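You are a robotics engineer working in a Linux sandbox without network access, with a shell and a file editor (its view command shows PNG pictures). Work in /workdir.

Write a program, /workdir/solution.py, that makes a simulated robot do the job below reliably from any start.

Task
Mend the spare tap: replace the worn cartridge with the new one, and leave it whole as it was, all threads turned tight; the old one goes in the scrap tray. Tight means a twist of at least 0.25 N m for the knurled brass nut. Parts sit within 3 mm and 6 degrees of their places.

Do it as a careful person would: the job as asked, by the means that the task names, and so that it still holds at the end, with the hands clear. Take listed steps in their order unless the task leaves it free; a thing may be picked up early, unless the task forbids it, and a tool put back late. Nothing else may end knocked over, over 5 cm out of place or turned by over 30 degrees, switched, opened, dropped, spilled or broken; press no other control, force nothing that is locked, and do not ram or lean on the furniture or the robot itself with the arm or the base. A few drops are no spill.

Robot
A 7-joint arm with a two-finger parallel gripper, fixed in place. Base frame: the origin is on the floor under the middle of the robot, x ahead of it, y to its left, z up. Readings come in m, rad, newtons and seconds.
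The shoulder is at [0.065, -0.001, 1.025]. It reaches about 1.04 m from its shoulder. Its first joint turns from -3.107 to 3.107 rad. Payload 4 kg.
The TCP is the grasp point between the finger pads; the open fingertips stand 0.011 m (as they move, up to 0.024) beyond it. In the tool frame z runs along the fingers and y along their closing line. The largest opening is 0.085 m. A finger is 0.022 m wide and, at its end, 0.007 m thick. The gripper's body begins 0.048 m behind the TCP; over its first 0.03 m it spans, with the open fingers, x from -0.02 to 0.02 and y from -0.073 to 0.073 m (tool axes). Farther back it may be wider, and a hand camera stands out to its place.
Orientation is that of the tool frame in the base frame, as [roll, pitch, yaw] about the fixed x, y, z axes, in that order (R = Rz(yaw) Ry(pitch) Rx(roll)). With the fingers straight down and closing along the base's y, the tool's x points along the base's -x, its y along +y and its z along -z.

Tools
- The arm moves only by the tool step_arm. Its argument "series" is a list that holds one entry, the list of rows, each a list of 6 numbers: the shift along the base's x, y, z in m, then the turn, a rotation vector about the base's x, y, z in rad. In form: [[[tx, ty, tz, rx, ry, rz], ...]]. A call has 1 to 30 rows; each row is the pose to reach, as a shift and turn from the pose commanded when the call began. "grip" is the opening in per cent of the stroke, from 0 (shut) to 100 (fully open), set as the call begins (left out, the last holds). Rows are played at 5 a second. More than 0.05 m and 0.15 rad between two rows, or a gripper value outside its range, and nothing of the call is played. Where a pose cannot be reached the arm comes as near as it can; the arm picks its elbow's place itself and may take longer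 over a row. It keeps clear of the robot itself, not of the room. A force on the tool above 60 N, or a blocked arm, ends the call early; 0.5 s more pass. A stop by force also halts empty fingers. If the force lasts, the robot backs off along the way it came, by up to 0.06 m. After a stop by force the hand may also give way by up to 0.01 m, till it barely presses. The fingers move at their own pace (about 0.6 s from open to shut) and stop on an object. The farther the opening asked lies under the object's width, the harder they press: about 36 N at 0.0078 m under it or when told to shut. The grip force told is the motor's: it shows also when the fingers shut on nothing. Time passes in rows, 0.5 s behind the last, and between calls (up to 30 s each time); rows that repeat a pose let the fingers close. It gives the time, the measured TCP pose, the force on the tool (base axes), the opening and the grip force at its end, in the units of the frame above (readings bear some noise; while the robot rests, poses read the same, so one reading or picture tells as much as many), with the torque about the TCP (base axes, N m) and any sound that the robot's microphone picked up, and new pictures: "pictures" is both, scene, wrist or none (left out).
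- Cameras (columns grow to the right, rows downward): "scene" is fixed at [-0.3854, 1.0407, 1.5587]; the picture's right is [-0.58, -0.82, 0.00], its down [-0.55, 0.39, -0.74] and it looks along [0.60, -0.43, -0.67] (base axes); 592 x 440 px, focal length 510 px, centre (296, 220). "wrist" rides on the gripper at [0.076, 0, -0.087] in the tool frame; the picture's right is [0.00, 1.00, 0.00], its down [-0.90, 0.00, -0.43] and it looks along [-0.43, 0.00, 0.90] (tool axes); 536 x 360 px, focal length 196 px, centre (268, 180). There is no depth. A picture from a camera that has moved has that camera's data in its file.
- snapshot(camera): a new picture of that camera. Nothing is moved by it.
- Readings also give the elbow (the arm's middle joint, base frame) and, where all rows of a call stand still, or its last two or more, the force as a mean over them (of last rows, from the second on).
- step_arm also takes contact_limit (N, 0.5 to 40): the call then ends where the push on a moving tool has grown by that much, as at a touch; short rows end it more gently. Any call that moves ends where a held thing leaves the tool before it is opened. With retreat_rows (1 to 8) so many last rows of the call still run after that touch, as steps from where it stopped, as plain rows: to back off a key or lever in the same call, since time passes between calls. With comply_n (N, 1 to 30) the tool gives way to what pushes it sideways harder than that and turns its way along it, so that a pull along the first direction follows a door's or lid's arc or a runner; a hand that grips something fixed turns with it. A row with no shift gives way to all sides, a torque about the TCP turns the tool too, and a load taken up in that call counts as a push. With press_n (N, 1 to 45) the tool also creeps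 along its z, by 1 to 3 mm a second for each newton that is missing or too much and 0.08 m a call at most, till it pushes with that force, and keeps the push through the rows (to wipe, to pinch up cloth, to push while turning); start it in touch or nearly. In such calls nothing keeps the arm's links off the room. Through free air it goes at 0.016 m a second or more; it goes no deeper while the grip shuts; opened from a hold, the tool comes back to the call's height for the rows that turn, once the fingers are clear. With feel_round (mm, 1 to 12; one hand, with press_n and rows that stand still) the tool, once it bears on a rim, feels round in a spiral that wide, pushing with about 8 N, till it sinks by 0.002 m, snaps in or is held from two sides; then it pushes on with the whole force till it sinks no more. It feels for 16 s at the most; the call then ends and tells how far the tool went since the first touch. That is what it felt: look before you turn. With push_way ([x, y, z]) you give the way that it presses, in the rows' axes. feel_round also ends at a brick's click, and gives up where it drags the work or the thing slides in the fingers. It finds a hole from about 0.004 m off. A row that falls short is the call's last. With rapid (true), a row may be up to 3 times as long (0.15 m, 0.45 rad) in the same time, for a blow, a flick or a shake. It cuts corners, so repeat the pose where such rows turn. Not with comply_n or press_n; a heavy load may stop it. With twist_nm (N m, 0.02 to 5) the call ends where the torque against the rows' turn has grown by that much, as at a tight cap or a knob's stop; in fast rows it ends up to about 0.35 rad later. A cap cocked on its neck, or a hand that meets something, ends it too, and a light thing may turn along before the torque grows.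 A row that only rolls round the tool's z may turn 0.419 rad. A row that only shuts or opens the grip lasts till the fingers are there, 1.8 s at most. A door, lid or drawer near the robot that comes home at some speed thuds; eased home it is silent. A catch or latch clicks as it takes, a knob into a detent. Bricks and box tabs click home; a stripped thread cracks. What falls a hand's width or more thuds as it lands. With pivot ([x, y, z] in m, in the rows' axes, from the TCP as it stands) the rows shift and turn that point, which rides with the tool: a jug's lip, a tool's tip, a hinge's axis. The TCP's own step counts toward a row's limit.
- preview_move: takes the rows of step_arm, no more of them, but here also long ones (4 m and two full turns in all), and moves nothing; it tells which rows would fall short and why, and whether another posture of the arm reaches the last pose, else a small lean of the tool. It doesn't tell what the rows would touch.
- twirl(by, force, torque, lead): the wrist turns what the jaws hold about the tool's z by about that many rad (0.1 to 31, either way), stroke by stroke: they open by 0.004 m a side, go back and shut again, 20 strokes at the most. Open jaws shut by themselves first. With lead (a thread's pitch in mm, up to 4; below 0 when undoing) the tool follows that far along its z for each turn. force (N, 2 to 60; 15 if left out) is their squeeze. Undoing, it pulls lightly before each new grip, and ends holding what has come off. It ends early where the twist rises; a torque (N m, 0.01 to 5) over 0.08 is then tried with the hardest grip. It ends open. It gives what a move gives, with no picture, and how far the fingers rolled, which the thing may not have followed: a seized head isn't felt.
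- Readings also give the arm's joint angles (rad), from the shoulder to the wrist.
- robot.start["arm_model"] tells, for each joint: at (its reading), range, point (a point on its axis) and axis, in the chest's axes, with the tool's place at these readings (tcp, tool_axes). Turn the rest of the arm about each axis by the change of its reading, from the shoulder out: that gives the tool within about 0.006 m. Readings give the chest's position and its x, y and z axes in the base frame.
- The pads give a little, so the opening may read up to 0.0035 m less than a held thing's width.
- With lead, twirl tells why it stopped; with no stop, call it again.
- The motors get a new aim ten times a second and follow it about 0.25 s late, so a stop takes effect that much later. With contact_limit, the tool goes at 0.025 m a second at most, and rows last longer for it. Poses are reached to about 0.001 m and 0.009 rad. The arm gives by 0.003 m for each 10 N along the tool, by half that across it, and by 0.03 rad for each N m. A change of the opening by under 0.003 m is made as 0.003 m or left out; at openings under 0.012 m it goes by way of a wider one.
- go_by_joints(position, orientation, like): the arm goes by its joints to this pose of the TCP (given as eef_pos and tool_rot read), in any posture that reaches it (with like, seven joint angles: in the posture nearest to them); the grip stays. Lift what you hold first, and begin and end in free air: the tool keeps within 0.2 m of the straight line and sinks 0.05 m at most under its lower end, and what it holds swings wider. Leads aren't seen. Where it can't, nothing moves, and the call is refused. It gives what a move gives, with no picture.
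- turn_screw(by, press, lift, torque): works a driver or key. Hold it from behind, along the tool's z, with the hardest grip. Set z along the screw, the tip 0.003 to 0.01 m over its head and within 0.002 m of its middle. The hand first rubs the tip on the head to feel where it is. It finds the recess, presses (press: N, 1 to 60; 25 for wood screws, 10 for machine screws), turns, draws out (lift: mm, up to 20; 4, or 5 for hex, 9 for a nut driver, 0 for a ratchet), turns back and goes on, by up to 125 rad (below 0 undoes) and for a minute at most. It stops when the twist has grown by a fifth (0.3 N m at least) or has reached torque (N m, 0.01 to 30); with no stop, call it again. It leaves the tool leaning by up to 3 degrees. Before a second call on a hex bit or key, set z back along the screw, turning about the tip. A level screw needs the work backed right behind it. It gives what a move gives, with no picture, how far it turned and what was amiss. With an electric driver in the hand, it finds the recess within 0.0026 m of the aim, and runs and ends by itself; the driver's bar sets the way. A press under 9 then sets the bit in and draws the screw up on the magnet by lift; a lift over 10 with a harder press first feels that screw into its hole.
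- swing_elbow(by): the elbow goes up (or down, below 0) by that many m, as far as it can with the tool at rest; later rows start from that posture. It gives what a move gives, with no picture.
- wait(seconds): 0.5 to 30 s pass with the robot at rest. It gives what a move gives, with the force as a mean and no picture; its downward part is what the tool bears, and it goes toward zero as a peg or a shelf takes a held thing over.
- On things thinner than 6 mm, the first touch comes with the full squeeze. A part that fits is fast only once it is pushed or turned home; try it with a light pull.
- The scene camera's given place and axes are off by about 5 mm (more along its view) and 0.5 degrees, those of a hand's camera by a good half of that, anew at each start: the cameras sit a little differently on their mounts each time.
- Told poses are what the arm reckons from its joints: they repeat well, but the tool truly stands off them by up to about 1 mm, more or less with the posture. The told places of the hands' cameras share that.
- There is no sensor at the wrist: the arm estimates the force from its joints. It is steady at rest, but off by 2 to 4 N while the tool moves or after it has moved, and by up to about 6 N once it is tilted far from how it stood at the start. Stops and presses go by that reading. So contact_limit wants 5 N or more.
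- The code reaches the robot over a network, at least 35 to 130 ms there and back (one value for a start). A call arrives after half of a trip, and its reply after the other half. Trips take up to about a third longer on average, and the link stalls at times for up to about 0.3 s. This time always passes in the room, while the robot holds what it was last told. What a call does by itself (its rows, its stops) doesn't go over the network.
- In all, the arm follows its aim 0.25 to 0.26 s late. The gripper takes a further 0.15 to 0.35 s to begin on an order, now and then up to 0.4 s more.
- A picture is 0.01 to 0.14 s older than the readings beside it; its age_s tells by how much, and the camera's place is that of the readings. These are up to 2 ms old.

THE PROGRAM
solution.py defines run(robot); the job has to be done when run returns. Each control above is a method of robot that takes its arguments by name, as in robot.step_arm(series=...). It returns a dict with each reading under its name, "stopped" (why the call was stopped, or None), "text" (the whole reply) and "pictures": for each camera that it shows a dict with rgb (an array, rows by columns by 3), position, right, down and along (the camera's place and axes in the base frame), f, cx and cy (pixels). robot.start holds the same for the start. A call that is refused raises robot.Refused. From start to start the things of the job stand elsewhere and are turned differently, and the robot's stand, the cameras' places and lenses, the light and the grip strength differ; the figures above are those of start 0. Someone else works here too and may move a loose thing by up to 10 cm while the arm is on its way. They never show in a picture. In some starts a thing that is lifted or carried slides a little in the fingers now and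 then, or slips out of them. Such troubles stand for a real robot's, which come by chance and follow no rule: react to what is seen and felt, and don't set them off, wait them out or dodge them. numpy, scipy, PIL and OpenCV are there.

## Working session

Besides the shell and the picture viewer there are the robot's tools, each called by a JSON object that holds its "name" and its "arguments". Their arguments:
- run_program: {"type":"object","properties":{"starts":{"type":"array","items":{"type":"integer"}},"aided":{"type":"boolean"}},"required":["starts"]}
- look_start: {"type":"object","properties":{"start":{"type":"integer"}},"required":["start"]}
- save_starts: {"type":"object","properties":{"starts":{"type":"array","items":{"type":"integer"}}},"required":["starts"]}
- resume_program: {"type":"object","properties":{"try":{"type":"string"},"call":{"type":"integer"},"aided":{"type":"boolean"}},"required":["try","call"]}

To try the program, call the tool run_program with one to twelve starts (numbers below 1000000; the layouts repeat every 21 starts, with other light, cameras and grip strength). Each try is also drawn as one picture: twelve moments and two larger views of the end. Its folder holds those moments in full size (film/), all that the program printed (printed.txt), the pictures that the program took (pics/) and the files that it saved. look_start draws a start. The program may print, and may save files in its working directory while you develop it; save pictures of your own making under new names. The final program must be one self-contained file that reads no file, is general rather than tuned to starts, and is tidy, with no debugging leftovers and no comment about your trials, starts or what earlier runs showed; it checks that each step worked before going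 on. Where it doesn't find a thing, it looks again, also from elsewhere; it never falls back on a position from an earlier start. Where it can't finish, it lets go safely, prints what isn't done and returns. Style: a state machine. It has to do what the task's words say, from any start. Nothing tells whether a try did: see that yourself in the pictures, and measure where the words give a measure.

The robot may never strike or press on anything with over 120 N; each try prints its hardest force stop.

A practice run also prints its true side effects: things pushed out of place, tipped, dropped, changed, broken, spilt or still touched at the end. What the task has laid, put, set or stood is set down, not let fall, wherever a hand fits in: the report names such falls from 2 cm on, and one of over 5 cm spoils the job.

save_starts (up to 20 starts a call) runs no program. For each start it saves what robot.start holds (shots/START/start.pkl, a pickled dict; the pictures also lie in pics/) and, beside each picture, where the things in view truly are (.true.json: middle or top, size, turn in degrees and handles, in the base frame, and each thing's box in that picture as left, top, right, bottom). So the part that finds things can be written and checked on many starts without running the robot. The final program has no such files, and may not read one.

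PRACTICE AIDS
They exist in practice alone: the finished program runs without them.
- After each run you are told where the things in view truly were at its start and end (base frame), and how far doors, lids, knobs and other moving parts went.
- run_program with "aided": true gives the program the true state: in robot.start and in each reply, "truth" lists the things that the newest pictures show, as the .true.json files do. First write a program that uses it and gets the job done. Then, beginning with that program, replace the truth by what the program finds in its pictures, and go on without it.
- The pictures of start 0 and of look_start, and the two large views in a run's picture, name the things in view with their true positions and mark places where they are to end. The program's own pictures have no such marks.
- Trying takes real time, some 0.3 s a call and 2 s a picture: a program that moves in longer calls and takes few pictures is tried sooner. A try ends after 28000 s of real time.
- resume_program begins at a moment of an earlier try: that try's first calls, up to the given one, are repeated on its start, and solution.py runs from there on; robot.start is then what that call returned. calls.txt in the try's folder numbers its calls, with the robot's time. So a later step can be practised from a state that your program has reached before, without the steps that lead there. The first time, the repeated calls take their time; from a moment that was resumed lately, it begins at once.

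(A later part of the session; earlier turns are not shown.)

```bash
cd /workdir; sed -n 420,900p dev.py
```

```text
        """The best match of a shape within reach of centre."""
        return max((self.match(shape, anchor, play) for _, anchor in self.scan(shape, centre, reach)),
                   key=lambda found: found.score)

    def heading(self, shape, foot, around=0.0, span=math.pi):
        """The turn about its axis at which a shape of straight edges fits best."""
        angles = around + np.arange(-span, span, .006)
        turns = Rotation.from_rotvec(np.outer(angles, UP)).as_matrix().transpose(0, 2, 1)
        points, tangents = shape.outline(self.eye - foot, .003)
        scores = self.edges(*self.normals(foot + points @ turns, tangents @ turns))[1].mean(1)
        return angles[np.convolve(scores, np.ones(5), 'same').argmax()]

    def tray(self):
        """The middle of the red tray's floor, or None."""
        cell = .004
        xs = np.arange(-.6, .6, cell)
        grid = at_height(self.eye, TABLE + .025) + np.dstack([*np.meshgrid(xs, xs), np.zeros((len(xs), len(xs)))])
        red = cv2.morphologyEx((self.colour('red', grid) > .4).astype('u1'), cv2.MORPH_OPEN, np.ones((3, 3)))
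        for blob in sorted(cv2.findContours(red, cv2.RETR_EXTERNAL, cv2.CHAIN_APPROX_SIMPLE)[0],
                           key=cv2.contourArea, reverse=True):
            (column, row), sides, _ = cv2.minAreaRect(blob)
            if .085 < min(sides) * cell < .14 and .115 < max(sides) * cell < .175:
                return at_height(grid[round(row), round(column)], TABLE + .004)
        return None


@dataclass
class Rest:
    """How a loose part rests."""
    point: np.ndarray       # on its support, under its waist
    tilt: float = UPRIGHT
    heading: float = 0.0    # of its top if it lies on its side, else of the lever's handle
    score: float = 0.0


def stances(part, toppled):
    """The tilts, headings and twists in which to look for a part."""
    found = [(UPRIGHT, 0.0, 0.0)]
    if toppled and part is not WASHER:
        headings = np.linspace(-math.pi, math.pi, 30, endpoint=False)
        found += [(LYING, heading, twist) for heading in headings for twist in ((-1.3, 1.3) if part is LEVER else (0,))]
        if part is LEVER:
            found += [(INVERTED, heading, math.pi) for heading in headings]
        elif part in (NUT, DOME):
            found.append((INVERTED, 0.0, 0.0))
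    return found


def find_rest(view, part, centre, reach, toppled=False, credit=lambda point: 1):
    """The likeliest way in which a part rests near centre; credit weighs the places."""
    rough = sorted(((score * credit(anchor), anchor, stance) for stance in stances(part, toppled)
                    for score, anchor in view.scan(part.resting(*stance), centre, reach)), key=lambda x: -x[0])
    rests = []
    for tilt in (UPRIGHT, LYING, INVERTED):
        for _, anchor, stance in [x for x in rough if x[2][0] == tilt][:12]:
            found = view.match(part.resting(*stance), anchor, .002 if part in (NEW, WORN) else .001)
            rests.append(Rest(found.point, tilt, stance[1] + found.turn, found.score * credit(found.point)))
    rest = max(rests, key=lambda rest: rest.score)
    if part is LEVER and rest.tilt == UPRIGHT:
        rest.heading = view.heading(HANDLE, rest.point)
    return rest


@dataclass
class Hold:
    """How a part sits in the fingers, and how it will rest when set down with the tool leaning by lean."""
    foot: np.ndarray        # the point of its support under it then, in the tool's frame
    lean: float = 0.0
    twist: float = 0.0      # the part's heading less the tool's
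    tilt: float = UPRIGHT
    toppled: bool = False   # it was taken up from its side or its head

    @property
    def fit_for_tap(self):
        return self.lean < .2 and not self.toppled

    @property
    def axes(self):
        return frame(0, self.lean).T @ spin(self.twist)

    def shifted(self, change):
        """After a shift in the tool's frame and a lean and twist about the middle of the pads."""
        pads = np.array([0, 0, .012])
        turn = frame(0, self.lean + change[3]).T @ frame(0, self.lean)
        return Hold(pads + change[:3] + turn @ (self.foot - pads), self.lean + change[3], self.twist + change[4])

    def tcp(self, foot, heading):
        """Where the TCP must be for the part to rest at foot."""
        return foot - frame(heading, self.lean) @ self.foot


def measure_hold(view, part, guess, tcp, tool):
    """The part's pose in the fingers, starting from a guess, and the fit's score."""
    shape = part.shape.under(HANDLE) if part is LEVER else part.shape
    spread = (.002, .0007, .002, .04, .08 if part is LEVER else 1e-6)
    fits = []
    for x, z in ((0, 0), (0, .003), (.002, 0), (-.002, 0), (0, .006), (0, -.003)):
        start = guess.shifted([x, 0, z, 0, 0])

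        def pose(change):
            hold = start.shifted(change)
            return tcp + tool @ hold.foot, tool @ hold.axes

        origin, axes = pose(np.zeros(5))
        points, tangents = shape.outline((view.eye - origin) @ axes, .0015)
        local = start.foot + points @ start.axes.T
        clear = (np.abs(local[:, 1]) < part.width / 2 - .003) | (np.abs(local[:, 2] - .008) > .018)
        change, score = view.align(points[clear], tangents[clear], pose, spread)
        fits.append((start.shifted(change), score))
    return max(fits, key=lambda fit: fit[1])


def fit_mount(views, tap, play):
    """The tap's axis and the camera's mount on which all views of the whole tap agree, or None."""
    middle = (LEVER.seat + LEVER.height) * UP
    hubs = [view.match(HUB_TOP.raised(LEVER.seat), view.search(tap_shape(AS_FOUND), tap, NEARBY, play).point, play)
            for view in views]
    sights = [(view.picture, view.project(hub.point + middle)) for view, hub in zip(views, hubs) if hub.score > .2]
    if len(sights) < len(views) - 1:
        return None

    def misfit(x):
        misses = [Camera(picture, x[2:]).project(at_height(x, TABLE) + middle) - pixel for picture, pixel in sights]
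        return np.r_[np.concatenate(misses) / .25, x[2:] / [.002, .002, .004, .005, .005, .005]]

    fit = least_squares(misfit, np.r_[tap[:2], np.zeros(6)], x_scale=.001)
    return (at_height(fit.x, TABLE), fit.x[2:]) if np.abs(fit.fun).max() < 5 else None


# ---------------------------------------------------------------- moving

class Arm:
    """The robot's calls, keeping track of the commanded pose."""

    def __init__(self, robot):
        self.robot = robot
        self.load = None        # the part that ought to be in the fingers
        self.load_gap = 0.0
        self.heard = ''
        self.take_reading(robot.start)
        self.sync()

    def take_reading(self, reply):
        self.reply = reply
        self.tcp = np.array(reply['eef_pos'], float)
        self.tool = Rotation.from_euler('xyz', reply['tool_rot']).as_matrix()
        self.wrist_bend, self.wrist_roll = reply['joint angles'][5:7]
        self.heard += ''.join(line for line in reply['text'].splitlines() if line.startswith('heard'))

    def sync(self):
        """Take the measured pose for the commanded one."""
        self.point, self.axes = self.tcp, self.tool
        rough = azimuth(self.tcp) + self.wrist_roll
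        self.heading = rough + wrap(math.atan2(self.tool[0, 1], -self.tool[1, 1]) - rough)
        self.lean = math.atan2(self.tool[2, 0], -self.tool[2, 2])

    def pinches(self):
        return self.reply['finger_gap'] > .005 and self.reply['finger_force'] > 4

    def holds_load(self):
        return self.load is not None and self.pinches() and self.reply['finger_gap'] > self.load_gap - .003

    def play(self, rows, gap=None, **options):
        """Play rows; returns whether they ended at a touch that was asked for."""
        if gap is not None:
            options['grip'] = float(np.clip(100 * gap / STROKE, 0, 100))
        self.take_reading(self.robot.step_arm(series=[[list(map(float, row)) for row in rows]], **options))
        stopped = self.reply['stopped']
        if self.load and not self.holds_load():
            raise Mishap(f'the {self.load.name} slipped out of the fingers')
        if stopped and 'contact_limit' not in options:
            raise Mishap(f'the arm was stopped: {stopped}')
        return bool(stopped)

    def move(self, point=None, heading=None, lean=None, step=.04, hold=0, **options):
        """Go straight to a pose; returns whether a touch ended the move."""
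        start = np.r_[self.point, self.heading, self.lean]
        goal = np.r_[self.point if point is None else point, self.heading if heading is None else heading,
                     self.lean if lean is None else lean]
        way = goal - start
        n = max(1, math.ceil(max(np.linalg.norm(way[:3]) / step, np.abs(way[3:]).sum() / .12)))
        poses = list(np.linspace(start, goal, n + 1)[1:]) + [goal] * hold
        while poses:
            batch, poses = poses[:24], poses[24:]
            rows = [np.r_[pose[:3] - self.point, Rotation.from_matrix(frame(*pose[3:]) @ self.axes.T).as_rotvec()]
                    for pose in batch]
            if np.linalg.norm(rows[0][3:]) > .14:
                rows.insert(0, rows[0] / 2)
            if self.play(rows, **options):
                self.point = start[:3] + way[:3] * ((self.tcp - start[:3]) @ way[:3]) / (way[:3] @ way[:3])
                return True
            self.point, (self.heading, self.lean) = batch[-1][:3], batch[-1][3:]
            self.axes = frame(self.heading, self.lean)
            if 'out of reach' in self.reply['text']:
                self.sync()
        return False

    def move_exactly(self, point, heading=None, lean=None, **options):
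        """Go to a pose in free air and correct what the arm falls short of it."""
        heading, lean = self.heading if heading is None else heading, self.lean if lean is None else lean
        self.move(point, heading, lean, hold=1, **options)
        for _ in range(2):
            if np.linalg.norm(self.tcp - point) < .0005 and np.abs(self.tool - frame(heading, lean)).max() < .005:
                break
            self.sync()
            self.move(point, heading, lean, hold=1)
        if np.linalg.norm(self.tcp - point) > .003:
            raise Mishap('the arm does not reach its aim')

    def touch(self, point, force=6):
        """Go slowly toward a point; returns whether something was met."""
        return self.move(point, step=.003, contact_limit=force)

    def feel_for_hole(self):
        """Move a held part round on the rim that it bears on till it sinks in."""
        self.take_reading(self.robot.step_arm(series=[[[0.0] * 6] * 5], press_n=8, feel_round=4))
        self.sync()

    def rise(self, z=CRUISE):
        """Straight up as far as the arm's reach allows, then up and inward."""
        for level in (TABLE + .10, z):
            if self.point[2] < min(level, z) - .002:
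                self.move(within_reach(at_height(self.point, min(level, z)), self.heading, self.lean))

    def travel(self, point, heading, lean=0.0, gap=None):
        """Go to a pose over the top of everything, righting the wrist if leaning far has flipped it over."""
        heading = azimuth(point) + wrap(heading - azimuth(point))
        point = within_reach(point, heading, lean)
        for first in (True, False):
            if apart(point, self.point) > .02 or abs(heading - self.heading) + abs(lean - self.lean) > .2:
                self.rise()
                self.move(within_reach(at_height(point, max(point[2], CRUISE)), heading, lean), heading, lean, gap=gap)
            if not (first and lean < .2 and self.wrist_bend < 0):
                break
            self.rise()
            self.move(lookout(azimuth(point)))
            self.take_posture(azimuth(point))
        self.move(point, heading, lean, hold=1, gap=gap)

    def take_posture(self, direction):
        """Go by the joints to the lookout, in the elbow-up posture that all the work is done in."""
        for lean in (.5, .7, .3):
            with suppress(self.robot.Refused):
                self.take_reading(self.robot.go_by_joints(
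                    position=lookout(direction).tolist(), like=[direction, .6, 0, 1.2, 0, 1.3, 0],
                    orientation=Rotation.from_matrix(frame(direction, lean)).as_euler('xyz').tolist()))
                break
        self.sync()

    def roll(self, angle, rise=0.0, gap=None):
        """Turn the upright tool about its axis, anticlockwise from above; a new opening is set first."""
        n = max(1, math.ceil(abs(angle) / .22))
        rows = np.outer(np.arange(1, n + 1) / n, [0, 0, rise, 0, 0, angle])
        self.play([np.zeros(6)] * (0 if gap is None else 3) + list(rows), gap)
        self.point, self.heading = self.point + rise * UP, self.heading + angle
        self.axes = spin(angle) @ self.axes
        if 'out of reach' in self.reply['text']:
            self.sync()

    def twirl(self, angle, torque):
        """Screw the nut on by at most angle; returns after what angle it took the torque, or None."""
        self.take_reading(self.robot.twirl(by=angle, force=30, torque=torque, lead=1000 * PITCH))
        self.sync()
        return abs(self.reply['fingers rolled']) if 'rose to the torque' in (self.reply['stopped'] or '') else None

    def set_gap(self, gap):
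        self.load = None
        self.play([np.zeros(6)], gap)

    def grasp(self, part, anyhow=False):
        self.set_gap(part.squeeze)
        if not self.pinches() or abs(self.reply['finger_gap'] - part.width) > (.04 if anyhow else .003):
            raise Mishap(f'the fingers missed the {part.name}')
        self.load, self.load_gap = part, min(part.width, self.reply['finger_gap'])

    def picture(self):
        return self.robot.snapshot(camera='wrist')['pictures']['wrist']


# ---------------------------------------------------------------- the table and what stands on it

@dataclass
class Grasp:
    tcp: np.ndarray
    heading: float
    lean: float
    gap: float              # the opening with which to go round the part
    hold: Hold


def grasp_for(part, rest, heading, lean, room):
    """The grasp of a resting part from a given side; None where the fingers cannot take it that way."""
    tool, gap = frame(heading, lean), part.width + room
    twist = wrap(rest.heading - heading)
    askew = abs(wrap(2 * twist)) / 2
    if rest.tilt == UPRIGHT:
        if lean < 0 or part is LEVER and askew > .7:
            return None
        foot = np.array([0, 0, part.grip])
        if lean:
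            corner_to_foot = [min(.007, .75 * part.height), 0, -min(part.grip - FINGERTIP, .012)]
            foot = np.array([-.011, 0, FINGERTIP]) + frame(0, lean).T @ corner_to_foot
        return Grasp(rest.point - tool @ foot, heading, lean, gap, Hold(foot, lean, twist if part is LEVER else 0))
    if part is LEVER and abs(askew - (rest.tilt - LYING)) > .15:
        return None
    pads, tilt, release = np.array([0, 0, .012]), rest.tilt, lean
    if lean <= 0 and part is not WORN and (rest.tilt == INVERTED or abs(twist) < .3):
        tilt, release = rest.tilt - LYING, min(lean + math.pi / 2, 1.2)
        twist = math.pi / 2 if tilt == UPRIGHT else 0
    if rest.tilt == LYING and askew > .15:
        gap = STROKE
    foot = pads - part.waist_height(tilt) * frame(0, release).T @ UP
    return Grasp(rest.point + part.waist_height(rest.tilt) * UP - tool @ pads, heading, lean, gap,
                 Hold(foot, release, twist, tilt, toppled=True))


class Bench:
    """What is known of where things are, and where the hand has room."""
    CELL = .005

    def __init__(self):
        self.tap = None         # the tap's axis, at table height
        self.spout = None       # the spout's heading
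        self.handle = None      # the lever's heading while it is on the tap
        self.tray = None
        self.stack = list(AS_FOUND)
        self.loose = {}         # how each part rests that is off the tap
        self.misses = []        # places where the part that is sought has not been found
        self.bumps = []         # headings from which the hand has met something on its way to that part
        xs = np.arange(-1.2, 1.2, self.CELL)
        self.cells = np.dstack([*np.meshgrid(xs, xs), np.full((len(xs), len(xs)), TABLE)])
        self.bare = np.zeros(self.cells.shape[:2], bool)
        self.from_edge = None   # maps of the distance from the table's edge
        self.from_tall = None   # and from unknown things on it, which may be tall

    def distances(self, free):
        return cv2.distanceTransform(free.astype('u1'), cv2.DIST_L2, 5) * self.CELL

    def read(self, chart, points):
        return sample(chart, (points[..., :2] - self.cells[0, 0, :2]) / self.CELL)

    def chart_table(self, views):
        bare = np.any([view.colour('wood', self.cells) > .55 for view in views], 0).astype('u1')
        self.bare = cv2.morphologyEx(bare, cv2.MORPH_CLOSE, np.ones((3, 3))) > 0
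        broad = cv2.morphologyEx(self.bare.astype('u1'), cv2.MORPH_OPEN, np.ones((7, 7)))
        rim = max(cv2.findContours(broad, cv2.RETR_EXTERNAL, cv2.CHAIN_APPROX_SIMPLE)[0], key=cv2.contourArea)
        table = cv2.fillConvexPoly(np.zeros_like(bare), cv2.convexHull(rim), 1) > 0
        self.bare &= table
        self.from_edge = self.distances(table)
        unknown = table & ~self.bare & (apart(self.cells, self.loose[NEW].point) > .12)
        for a, b, half, _ in self.obstacles():
            unknown &= from_segment(self.cells, a, b) > half + .04
        self.from_tall = self.distances(cv2.morphologyEx(unknown.astype('u1'), cv2.MORPH_OPEN, np.ones((7, 7))) == 0)

    def rule_out(self, spot):
        self.bare &= apart(self.cells, spot) > .03

    def on_board(self, point):
        local = (point - self.tap) @ spin(self.spout)
        return bool(np.all((BOARD_CORNERS[0] < local)[:2] & (local < BOARD_CORNERS[2])[:2]))

    def find(self, view, part, centre, reach, toppled):
        """The likeliest way in which a part rests near centre, given what else is known."""
        def credit(point):
            if self.read(self.from_edge, point) == 0 or self.on_board(point) != (point[2] > TABLE + BOARD / 2):
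                return 0
            return .7 ** sum(apart(point, miss) < NEARBY for miss in self.misses)

        return find_rest(view.without(self.solids(part)), part, centre, reach, toppled, credit)

    def corners(self):
        return self.tap + BOARD_CORNERS @ spin(self.spout).T

    def solids(self, but):
        """Clouds of points that cover the tap, its spout, the edges of its board and the other loose parts."""
        along, corners = ahead(self.spout), self.corners()
        solids = [post(self.tap + BOARD * UP, .028, min(tap_shape(self.stack).top, .16) - BOARD),
                  np.vstack([post(self.tap + x * along + z * UP, .012, .022) for x, z in ((.03, .068), (.165, .112))])]
        solids += [segment(corners[i - 1], corners[i], .01)[0] + z * UP for i in range(4) for z in (0, BOARD)]
        return solids + [post(rest.point, part.width / 2, min(part.height, .045))
                         for part, rest in self.loose.items() if part is not but]

    def obstacles(self, but=None):
        """Upright walls: two ends, half the thickness and the height."""
        along, corners = ahead(self.spout), self.corners()
        walls = [(self.tap, self.tap, .034, .18), (self.tap, self.tap + .17 * along, .014, .135),
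                 (self.tap - .01 * along, self.tap + .10 * along, .065, BOARD), (self.tray, self.tray, .08, .03)]
        walls += [(corners[i - 1], corners[i], .002, BOARD) for i in range(4)]
        for part, rest in self.loose.items():
            if part is not but:
                walls.append((rest.point, rest.point, part.width / 2, part.height + .005))
                if part is LEVER:
                    walls.append((rest.point, rest.point + .08 * ahead(rest.heading), .008, .035))
        return walls

    def ease(self, part, tcp, heading, lean, gap, twist=0.0):
        """How well a pose suits the hand: its room up to 3 cm, with a clash or an overreach counting hard."""
        knobs = [(x, gap / 2 + .004, .012, .005) for x in (-.008, .008)]
        knobs += [(0, gap / 2 + .02, -.025, .016), (0, .055, -.058, .022), (.076, .025, -.08, .028)]
        knobs += [(0, 0, -back, .05) for back in (.10, .16, .22, .28)]
        knobs = [(x, side * y, z, radius) for x, y, z, radius in knobs for side in (-1, 1)]
        if part is LEVER:
            knobs += [(*(frame(0, lean).T @ (out * ahead(twist) + .005 * UP)), .008) for out in (.045, .08)]
        knobs = np.array(knobs)
        points, radii = tcp + knobs[:, :3] @ frame(heading, lean).T, knobs[:, 3]
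        heights = points[:, 2] - TABLE - .01 - radii * abs(math.sin(lean))
        a, b, half, top = (np.array(column)[:, None] for column in zip(*self.obstacles(part)))
        room = min(np.maximum(from_segment(points, a, b) - half - radii, 3 * (heights - top)).min(),
                   (self.read(self.from_tall, points) - radii + .2 * heights - .02).min())
        stretch = np.linalg.norm(wrist_offset(tcp, heading, lean))
        return min(room, 4 * room, .03) - 5 * max(stretch - .70, .29 - stretch, 0)

    def best_grasp(self, part):
        """Straight from above and roomy if it can be; a toppled part so that it can be turned back up."""
        rest = self.loose[part]
        outward = azimuth(rest.point)
        turns = [*np.linspace(-2.2, 2.2, 23)] + [np.clip(wrap(rest.heading + k * math.pi / 2 - outward), -2.85, 2.85)
                                                 for k in range(4)]

        def worth(grasp):
            hold = grasp.hold
            twist = abs(wrap(rest.heading - grasp.heading))
            value = self.ease(part, grasp.tcp, grasp.heading, grasp.lean, grasp.gap, hold.twist)
            value -= .002 * abs(grasp.heading - outward) + .008 * (grasp.gap < part.width + part.room)
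            value -= .03 * sum(abs(wrap(grasp.heading - bump)) < .4 for bump in self.bumps)
            if rest.tilt == LYING:
                value -= .05 * abs(wrap(2 * twist))
            elif part is LEVER and rest.tilt == UPRIGHT:
                value -= .015 * twist
            if hold.tilt < rest.tilt:
                return value - .02 * grasp.lean
            return value - (.04 if grasp.lean or hold.toppled else 0) - .02 * abs(grasp.lean)

        grasps = (grasp_for(part, rest, outward + turn, lean, room)
                  for lean in (-.37, -.18, 0, *np.arange(.3, 1.21, .1)) for turn in turns for room in (part.room, .009))
        return max(filter(None, grasps), key=worth)

    def best_heading(self, part, hold, foot):
        """How well a held part can be set down at foot, and the hand's heading for it."""
        def worth(heading):
            return (self.ease(part, hold.tcp(foot, heading), heading, hold.lean, part.width + part.room, hold.twist)
                    - .002 * abs(heading - azimuth(foot)))

        widest = 2.2 if hold.lean < .2 else .8
        return max((worth(heading), heading) for heading in azimuth(foot) + np.linspace(-widest, widest, 17))

    def free_spot(self, part, hold, near):
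        """A roomy place on the bare table, well away from its edge, and the hand's heading for it."""
        free = self.bare.copy()
        for a, b, half, _ in self.obstacles(part):
            free &= from_segment(self.cells, a, b) > half
        room, radius = self.distances(free), apart(self.cells, SHOULDER)
        from_tap = from_segment(self.cells, self.tap, self.tap + .17 * ahead(self.spout))
        worth = (np.min([room, from_tap - .05, self.from_tall - .05], 0).clip(max=.09 if part is LEVER else .065)
                 + .25 * self.from_edge.clip(max=.24) - .03 * apart(self.cells, near) - .1 * (radius - .62).clip(0))
        usable = (radius < .68) & (radius > .36) & (room > .04)
        spots, worth = self.cells[::3, ::3][usable[::3, ::3]], worth[::3, ::3][usable[::3, ::3]]
        if not len(spots):
            raise Stuck(f'there is no room to set the {part.name} down')
        options = [(worth[i], *self.best_heading(part, hold, spots[i]), spots[i]) for i in np.argsort(-worth)[:120]]
        _, _, heading, spot = max(options, key=lambda option: option[0] + 2 * min(option[1], .02) + .2 * option[1])
        return spot, heading


# ---------------------------------------------------------------- the job

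class State(Enum):
    SURVEY = auto()
    CALIBRATE = auto()
    CHOOSE = auto()
    TAKE_OFF = auto()
    UNSCREW = auto()
    PICK_UP = auto()
    SET_DOWN = auto()
    SCRAP = auto()
    FIT = auto()
    TIGHTEN = auto()
    PRESS = auto()
    INSPECT = auto()
    RECOVER = auto()
    SETTLE = auto()
```

```bash
cd /workdir; sed -n 900,1412p dev.py
```

```text
    SETTLE = auto()
    GIVE_UP = auto()
    LEAVE = auto()
    END = auto()


class Job:
    """Each state is the method of its name, which returns the next state."""

    def __init__(self, robot):
        self.robot = robot
        self.arm = Arm(robot)
        self.bench = Bench()
        self.mount = np.zeros(6)    # correction of the wrist camera's mount
        self.balance = None         # and of its colours
        self.far_views = []         # the overviews, first the one that showed the tap
        self.part = None            # the part being worked on
        self.hold = None
        self.home = list(AS_FOUND)  # parts on the tap that are known to be seated and fast
        self.undone = 0.0           # how far the nut is turned back from snug
        self.fallen = set()         # loose parts that may not be upright
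        self.scrapped = False
        self.visits = Counter()

    def run(self):
        state = State.SURVEY
        while state is not State.END:
            self.visits[state, self.part] += 1
            ending = state in (State.GIVE_UP, State.LEAVE)
            try:
                if self.visits[state, self.part] > 12 and not ending:
                    raise Stuck(f'too many attempts at {state.name}')
                state = getattr(self, state.name.lower())()
            except (Mishap, Stuck, self.robot.Refused) as trouble:
                print(f'{state.name}: {trouble}')
                self.arm.sync()
                if ending:
                    state = State.LEAVE if state is State.GIVE_UP else State.END
                else:
                    state = State.GIVE_UP if isinstance(trouble, Stuck) else State.RECOVER
        self.report()

    def report(self):
        left = [f'the {part.name} is not home on the tap' for part in MENDED if part not in self.home]
        if not self.scrapped:
            left.append('the worn cartridge is not in the scrap tray')
        print('Not done: ' + '; '.join(left) + '.' if left else 'The tap is mended.')

    # ------------------------------------------------------------ looking

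    def look(self):
        picture = self.arm.picture()
        if self.balance is None:
            self.balance = white_balance(picture)
        return View(picture, self.mount, self.balance)

    def look_down_on(self, point, heading, back=.045, aside=.08, z=CRUISE, lean=0.0):
        """Look down on a point, past whatever the hand holds; only the lever's handle calls for a step aside."""
        back += (z - point[2]) * math.tan(lean) / 2
        aside *= self.arm.load is LEVER
        self.arm.travel(at_height(point, z) + spin(heading) @ [-back, aside, 0], heading, lean)
        return self.look()

    def overviews(self, direction):
        """Views of the whole table from high up, first in the given direction and then to its sides."""
        for turn in (0, .5, -.5, 1, -1):
            self.arm.travel(lookout(direction + turn), direction + turn, .5, gap=None if self.arm.load else STROKE)
            yield self.look()

    def wider_views(self, point):
        """Views in which to look again for a thing last seen at point, each with the area to search."""
        for turn in (0, 1.5):
            yield self.look_down_on(point, azimuth(point) + turn, z=CRUISE + .04), point, .16
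        for view in self.overviews(azimuth(point)):
            yield view, at_height(view.eye, point[2]), .5

    def find_tap(self, view, centre, reach, proud=0.0, play=.001):
        """Locate the tap, whose top part may stand proud of its seat; returns whether it was seen."""
        bench, stack = self.bench, self.bench.stack
        found = max((view.search(tap_shape(stack, by), centre, reach, play) for by in {0.0, proud}),
                    key=lambda match: match.score)
        shift = math.inf if bench.tap is None else apart(found.point, bench.tap)
        if found.score < (LIKELY if reach > NEARBY or shift < .004 else SURE):
            return False
        moved = shift > NEARBY
        bench.tap = at_height(found.point, TABLE)
        if moved or self.arm.load is not LEVER:
            bench.spout = view.heading(SPOUT, found.point, *(() if moved else (bench.spout, .2)))
        if LEVER in stack:
            bench.handle = view.heading(HANDLE, found.point + LEVER.seat * UP)
        return True

    def work_heading(self):
        """The hand's heading over the tap: along the lever, else toward the spout as far as the reach allows."""
        bench, outward = self.bench, azimuth(self.bench.tap)
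        if self.part is LEVER:
            heading = bench.handle if LEVER in bench.stack else bench.spout
            return outward + np.clip(wrap(heading - outward), -2.8, 2.8)
        return outward + np.clip(wrap(bench.spout - outward), -1.3, 1.3)

    def view_of_tap(self):
        if self.arm.load:
            return self.look_down_on(self.bench.tap, self.work_heading(), aside=.05)
        self.arm.travel(at_height(self.bench.tap, CRUISE - .01), self.work_heading(), gap=STROKE)
        return self.look()

    def look_at_tap(self):
        """Go over the tap and locate it from close by, searching for it if it has been moved."""
        for _ in range(4):
            view = self.view_of_tap()
            if self.find_tap(view, self.bench.tap, NEARBY):
                return view
            if not any(self.find_tap(*area) for area in self.wider_views(self.bench.tap)):
                break
        raise Stuck('the tap is not to be seen')

    def find_on_tap(self, part):
        """Look whether the part sits straight on top of the tap; returns the match, or None."""
        view = self.view_of_tap()
        if not self.find_tap(view, self.bench.tap, NEARBY, proud=part.proud):
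            return None
        found = view.search(part.shape, self.bench.tap + (part.seat + part.proud / 2) * UP, .005, .003)
        return found if found.score > SURE else None

    def track_down(self, part, near):
        """Find a part that has got away."""
        self.bench.loose[part] = Rest(at_height(near, TABLE))
        self.fallen.add(part)
        self.search_for(part)
        self.look_at_loose(part)
        self.bench.misses.clear()

    def search_for(self, part):
        """Look for a loose part over the table and the tap's board, and note the first likely place."""
        bench = self.bench
        board = bench.tap + .04 * ahead(bench.spout) + BOARD * UP
        for view, centre, reach in self.wider_views(at_height(bench.loose[part].point, TABLE + .002)):
            for toppled in (False, True) if part in self.fallen else (False,):
                areas = [(centre, reach)] + [(board, .12)] * bool(apart(centre, board) < reach + .1)
                rest = max((bench.find(view, part, *area, toppled) for area in areas), key=lambda rest: rest.score)
                if rest.score > LIKELY:
                    bench.loose[part] = rest
                    return
        if part in self.fallen:
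            raise Stuck(f'the {part.name} is not to be seen')
        self.fallen.add(part)
        self.search_for(part)

    def look_at_loose(self, part):
        """Go over a loose part and locate it from close by; returns the grasp for it."""
        arm, bench = self.arm, self.bench
        for _ in range(8):
            grasp, known = bench.best_grasp(part), bench.loose[part]
            point, lean = known.point, max(grasp.lean, 0)
            stand = point + .02 * UP - .08 * frame(grasp.heading, lean)[:, 2]
            arm.travel(at_height(stand, max(stand[2], point[2] + part.grip + .05, TABLE + .10)), grasp.heading, lean,
                       gap=STROKE)
            rest = bench.find(self.look(), part, point, NEARBY, part in self.fallen)
            if rest.score > (FAINT if apart(rest.point, point) < .004 and rest.tilt == known.tilt else SURE):
                bench.loose[part] = rest
                return bench.best_grasp(part)
            bench.misses.append(point)
            if len(bench.misses) > 1:
                self.fallen.add(part)
            self.search_for(part)
        raise Stuck(f'the {part.name} is not to be seen')

    def check_hold(self, view):
        """Measure how the part sits in the fingers, as it may have slid."""
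        if self.hold.toppled:
            return
        hold, score = measure_hold(view, self.part, self.hold, self.arm.tcp, self.arm.tool)
        if score > SURE:
            if abs(hold.lean - self.hold.lean) < .04:
                hold.lean = self.hold.lean
            self.hold = hold

    # ------------------------------------------------------------ handling

    def foot_height(self):
        return (self.arm.tcp + self.arm.tool @ self.hold.foot)[2]

    def lower_onto(self, foot, heading, clear):
        """Bring the held part over foot at height clear and lower it till it bears; returns how high it stays."""
        self.arm.move_exactly(self.hold.tcp(at_height(foot, clear), heading), heading, self.hold.lean)
        return self.sink_to(foot[2])

    def sink_to(self, level):
        """Lower the held part till it bears; returns how far above level it stays."""
        aim = self.arm.point - (self.foot_height() - level + .006) * UP
        touched = self.arm.touch(aim)
        if touched and self.foot_height() > level + .003:
            touched = self.arm.touch(aim, 7)
        return self.foot_height() - level if touched or self.part is WASHER else -math.inf

    def let_go(self):
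        self.arm.set_gap(self.part.width + self.part.room)

    def back_off(self):
        self.arm.move(self.arm.point - .04 * self.arm.axes[:, 2] + .01 * UP, step=.02)

    def free_hand(self):
        """Lower anything that is still in the fingers till it bears, let go and rise."""
        arm = self.arm
        arm.load = None
        if arm.pinches() and self.part not in self.bench.stack:
            arm.touch(at_height(arm.point, TABLE + FINGERTIP))
        self.let_go()
        arm.rise()

    def lift(self):
        """Lift the gripped part clear; returns the state that takes it on."""
        self.arm.move(within_reach(self.arm.point + .04 * UP, self.arm.heading, self.arm.lean), step=.01)
        self.arm.rise()
        return self.destination()

    def destination(self):
        if self.part is WORN and (self.hold.fit_for_tap or self.hold.toppled):
            return State.SCRAP
        return State.FIT if self.hold.fit_for_tap and WORN not in self.bench.stack else State.SET_DOWN

    def nut_stroke(self, angle, point):
        """Turn the nut once through the wrist's range, from a fresh grip with the TCP at point."""
        arm = self.arm
        arm.load = None
        arm.roll(float(np.clip(-angle / 2 - arm.wrist_roll, -5.8, 5.8)), gap=NUT.width + .012)
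        arm.move_exactly(point, lean=0)
        arm.grasp(NUT)
        arm.roll(angle, rise=PITCH * angle / (2 * math.pi))
        self.undone += angle

    def nut_point(self):
        rise = PITCH * np.clip(self.undone, 0, THREAD) / (2 * math.pi)
        return self.bench.tap + (NUT.seat + NUT.grip + rise) * UP

    # ------------------------------------------------------------ states

    def survey(self):
        bench = self.bench
        scene = self.robot.start['pictures']['scene']
        wood = View(scene, np.zeros(6), white_balance(scene)).colour('wood', bench.cells) > .55
        wood &= np.abs(apart(bench.cells, SHOULDER) - .6) < .15
        direction = azimuth(bench.cells[wood].mean(0) if wood.any() else self.arm.tcp)
        self.arm.take_posture(direction)
        bench.tap = None
        for view in self.overviews(direction):
            below = at_height(view.eye, TABLE)
            first = bench.tap is None and self.find_tap(view, below, .35, play=.003)
            self.far_views.insert(0 if first else len(self.far_views), view)
            if bench.tray is None:
                bench.tray = view.tray()
            if NEW not in bench.loose:
                rest = find_rest(view, NEW, below + .003 * UP, .6, credit=lambda point: view.wood_round(point) > .2)
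                if rest.score > LIKELY:
                    bench.loose[NEW] = rest
            if bench.tap is not None and bench.tray is not None and NEW in bench.loose:
                return State.CALIBRATE
        raise Stuck('the tap, the tray and the new cartridge are not all to be seen')

    def calibrate(self):
        """Find the wrist camera's true mount from several views of the lever's hub, and chart the table."""
        bench, outward = self.bench, azimuth(self.bench.tap)
        pictures = [self.far_views[0].picture]
        for inward, height, turn in ((.07, .30, 0), (.055, .22, 0), (.05, .22, -1.5), (0, .215, -1.5), (0, .215, 1.5)):
            self.arm.travel(bench.tap - inward * ahead(outward) + height * UP, outward + turn)
            pictures.append(self.arm.picture())
        for play in (.004, .001):
            views = [View(picture, self.mount, self.balance) for picture in pictures]
            fit = fit_mount(views, bench.tap, play)
            if fit is None:
                return State.SURVEY
            bench.tap, self.mount = fit
        bench.spout = bench.handle = views[1].heading(SPOUT.under(HANDLE.raised(LEVER.seat)), bench.tap)
        bench.chart_table(views + self.far_views[1:])
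        return State.CHOOSE

    def choose(self):
        stack = self.bench.stack
        if WORN in stack or stack and stack[-1] not in self.home:
            self.part = stack[-1]
            return State.TAKE_OFF
        if stack == MENDED:
            return State.LEAVE
        self.part = MENDED[len(stack)] if self.scrapped else WORN
        return State.PICK_UP

    def take_off(self):
        arm, bench, part = self.arm, self.bench, self.part
        if part in self.home:
            self.look_at_tap()
        elif not self.find_on_tap(part):
            return State.SETTLE
        self.hold = Hold(np.array([0, 0, part.grip]))
        point = self.nut_point() if part is NUT else bench.tap + (part.seat + part.grip) * UP
        arm.move_exactly(point + .03 * UP, self.work_heading(), 0, gap=part.width + part.room)
        if arm.move(point, hold=1, contact_limit=8) and arm.tcp[2] > point[2] + .004:
            raise Mishap(f'the fingers met something above the {part.name}')
        if part in self.home:
            self.home.remove(part)
        if part is NUT:
            return State.UNSCREW
        arm.grasp(part)
        bench.stack.pop()
        return self.lift()

    def unscrew(self):
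        arm = self.arm
        for _ in range(10):
            self.nut_stroke(5.4, self.nut_point())
            if self.undone > THREAD + .5:
                if not arm.touch(arm.point + .014 * UP, 7):
                    self.bench.stack.pop()
                    self.undone = THREAD
                    return self.lift()
                arm.move(self.nut_point())
        raise Stuck('the nut does not come off')

    def pick_up(self):
        arm, bench, part = self.arm, self.bench, self.part
        grasp = self.look_at_loose(part)
        rest, self.hold = bench.loose[part], grasp.hold
        above = grasp.tcp + (.05 if self.hold.toppled else min(part.height, .038) + .008) * UP
        arm.travel(at_height(above, max(above[2], arm.point[2])), grasp.heading, grasp.lean)
        arm.move_exactly(above, gap=grasp.gap)
        if part is WASHER:
            arm.touch(grasp.tcp - .008 * UP, 5)
        elif arm.move(grasp.tcp, hold=1, contact_limit=8) and arm.tcp[2] > grasp.tcp[2] + .004:
            bench.bumps.append(grasp.heading)
            raise Mishap(f'the fingers met something above the {part.name}')
        bench.misses.append(rest.point)
        arm.grasp(part, anyhow=rest.tilt == LYING and self.hold.tilt == LYING)
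        bench.misses, bench.bumps = [], []
        self.fallen.discard(part)
        del bench.loose[part]
        return self.lift()

    def set_down(self):
        arm, bench, part = self.arm, self.bench, self.part
        spot, heading = bench.free_spot(part, self.hold, arm.point)
        view = self.look_down_on(spot, heading, lean=min(max(self.hold.lean, 0), .6))
        self.check_hold(view)
        hold = self.hold
        patch = np.vstack([circle(radius, 0, .006)[0] for radius in (.008, .02, .032)])
        if np.mean(view.colour('wood', spot + patch) > .02) > .8:
            arm.travel(hold.tcp(at_height(spot, TABLE + .10), heading), heading, hold.lean)
            if -.007 < self.lower_onto(spot, heading, TABLE + .04) < (.025 if hold.toppled else .007):
                self.let_go()
                bench.loose[part] = Rest(spot, hold.tilt, heading + hold.twist)
                if hold.toppled:
                    self.fallen.add(part)
                self.back_off()
                return State.CHOOSE
        bench.rule_out(spot)
        return State.SET_DOWN

    def scrap(self):
        arm, bench = self.arm, self.bench
        view = self.look_down_on(bench.tray, azimuth(bench.tray), back=.065)
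        self.check_hold(view)
        tray = view.tray()
        for view, *_ in self.wider_views(bench.tray) if tray is None else ():
            tray = view.tray()
            if tray is not None:
                break
        if tray is None:
            raise Stuck('the scrap tray is not to be seen')
        moved, bench.tray = apart(tray, bench.tray) > .02, tray
        if moved:
            return State.SCRAP
        floor = tray - np.clip(apart(tray, SHOULDER) - .67, 0, .02) * ahead(azimuth(tray))
        beyond = apart(floor, SHOULDER) - .69
        if beyond > 0:
            self.hold.lean = max(self.hold.lean, math.asin(min(beyond / WRIST, .8)) + .05)
        heading = bench.best_heading(WORN, self.hold, floor)[1]
        arm.travel(self.hold.tcp(at_height(floor, TABLE + .08), heading), heading, self.hold.lean)
        if not -.007 < self.lower_onto(floor, arm.heading, TABLE + .04) < .012:
            return State.SCRAP
        self.let_go()
        self.back_off()
        view = self.look_down_on(floor, azimuth(floor), back=.03, z=TABLE + .17)
        bench.loose[WORN] = bench.find(view, WORN, floor, NEARBY, self.hold.toppled)
        if bench.loose[WORN].score < LIKELY:
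            self.track_down(WORN, floor)
        self.scrapped = apart(bench.loose[WORN].point, tray) < .045
        return State.CHOOSE

    def fit(self):
        bench, part = self.bench, self.part
        self.check_hold(self.look_at_tap())
        heading = self.work_heading()
        if part is LEVER:
            heading += wrap(bench.spout - self.hold.twist - heading)
        self.arm.move(within_reach(self.hold.tcp(bench.tap + (CRUISE - TABLE - part.grip) * UP, heading), heading),
                      heading, self.hold.lean)
        highest = tap_shape(bench.stack).top
        seat = bench.tap + (part.seat + part.proud) * UP
        excess = self.lower_onto(seat, heading, TABLE + highest + .008)
        if excess > .0035:
            self.arm.feel_for_hole()
            excess = self.foot_height() - seat[2]
        if excess > .0035:
            print(f'FIT: the {part.name} stays {1000 * excess:.0f} mm above its seat')
            self.arm.move(self.hold.tcp(bench.tap + (highest + .008) * UP, heading), step=.01)
            return State.FIT
        self.let_go()
        bench.stack.append(part)
        if part is NUT:
            return State.TIGHTEN
        return State.PRESS if part.press_gap else State.INSPECT

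    def tighten(self):
        arm = self.arm
        while self.undone > 3:
            self.nut_stroke(-min(5.4, self.undone - 1.5), self.nut_point())
        arm.load = None
        self.undone, rolled = 0.0, None
        for torque in TORQUES:
            arm.move_exactly(self.nut_point(), lean=0, gap=NUT.width + .012)
            rolled = arm.twirl(5 if rolled is None else 1, torque)
            if rolled is not None and rolled < .1:
                break
        arm.rise(CRUISE - .01)
        if rolled is None:
            raise Mishap('the nut does not take the torque')
        return State.INSPECT

    def press(self):
        arm, part = self.arm, self.part
        above = self.bench.tap + (part.seat + part.height + FINGERTIP) * UP
        arm.move(above + .012 * UP, lean=0, step=.01)
        arm.move_exactly(above + .012 * UP, gap=part.press_gap)
        arm.heard = ''
        arm.touch(above - .005 * UP, 5)
        for force in (15, 21, 27, 33):
            if 'snap' not in arm.heard:
                arm.move(hold=8, press_n=force)
        arm.sync()
        arm.move(arm.point + .02 * UP, gap=part.press_gap + .008)
        if 'snap' not in arm.heard:
            raise Mishap(f'the {part.name} did not snap home')
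        return State.INSPECT

    def inspect(self):
        bench, part = self.bench, self.part
        found = self.find_on_tap(part)
        if not found:
            print(f'INSPECT: the {part.name} does not sit straight on the tap')
            return State.SETTLE
        if found.point[2] > TABLE + part.seat + .0035:
            print(f'INSPECT: the {part.name} sits too high')
        elif part is LEVER and abs(wrap(bench.handle - bench.spout)) > .06:
            print('INSPECT: the lever does not point along the spout')
        else:
            self.home.append(part)
        return State.CHOOSE

    def recover(self):
        """Free the hand and find out where the part is."""
        arm, bench, part = self.arm, self.bench, self.part
        if part is None:
            return State.SURVEY
        if arm.holds_load() and part not in bench.stack:
            arm.rise()
            return self.destination()
        lost_at = arm.tcp
        self.free_hand()
        if part in bench.loose:
            self.fallen.add(part)
        elif part in bench.stack or apart(lost_at, bench.tap) < .08:
            return State.SETTLE
        else:
            self.track_down(part, lost_at)
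        return State.CHOOSE

    def settle(self):
        """Feel for a part that may be cocked on the tap, and centre it so that it drops to its seat."""
        arm, bench, part = self.arm, self.bench, self.part
        point, heading = bench.tap + (part.seat + part.proud + part.grip) * UP, self.work_heading()
        heading += .8 * (self.visits[State.SETTLE, part] % 2 == 0)
        across = heading - math.copysign(math.pi / 2, heading - azimuth(point))
        felt = False
        for side in (heading,) if part is LEVER else (heading, across, heading):
            arm.travel(at_height(point, CRUISE), side, gap=STROKE)
            felt = arm.move(point, hold=1, contact_limit=8)
            if not felt:
                arm.set_gap(part.width - .003)
                felt = arm.pinches()
                arm.set_gap(STROKE)
            arm.rise()
        bench.stack = [other for other in bench.stack if other is not part] + [part] * felt
        if not felt:
            self.track_down(part, bench.tap)
        return State.CHOOSE

    def give_up(self):
        """Set down whatever is held."""
        for _ in range(4):
            if self.arm.holds_load() and self.part not in self.bench.stack:
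                self.set_down()
        if self.part:
            self.free_hand()
        return State.LEAVE

    def leave(self):
        arm = self.arm
        arm.rise()
        outward = azimuth(arm.point)
        arm.move(at_height(SHOULDER + .45 * ahead(outward), TABLE + .34), outward, 0, hold=1)
        return State.END


def run(robot):
    Job(robot).run()
```

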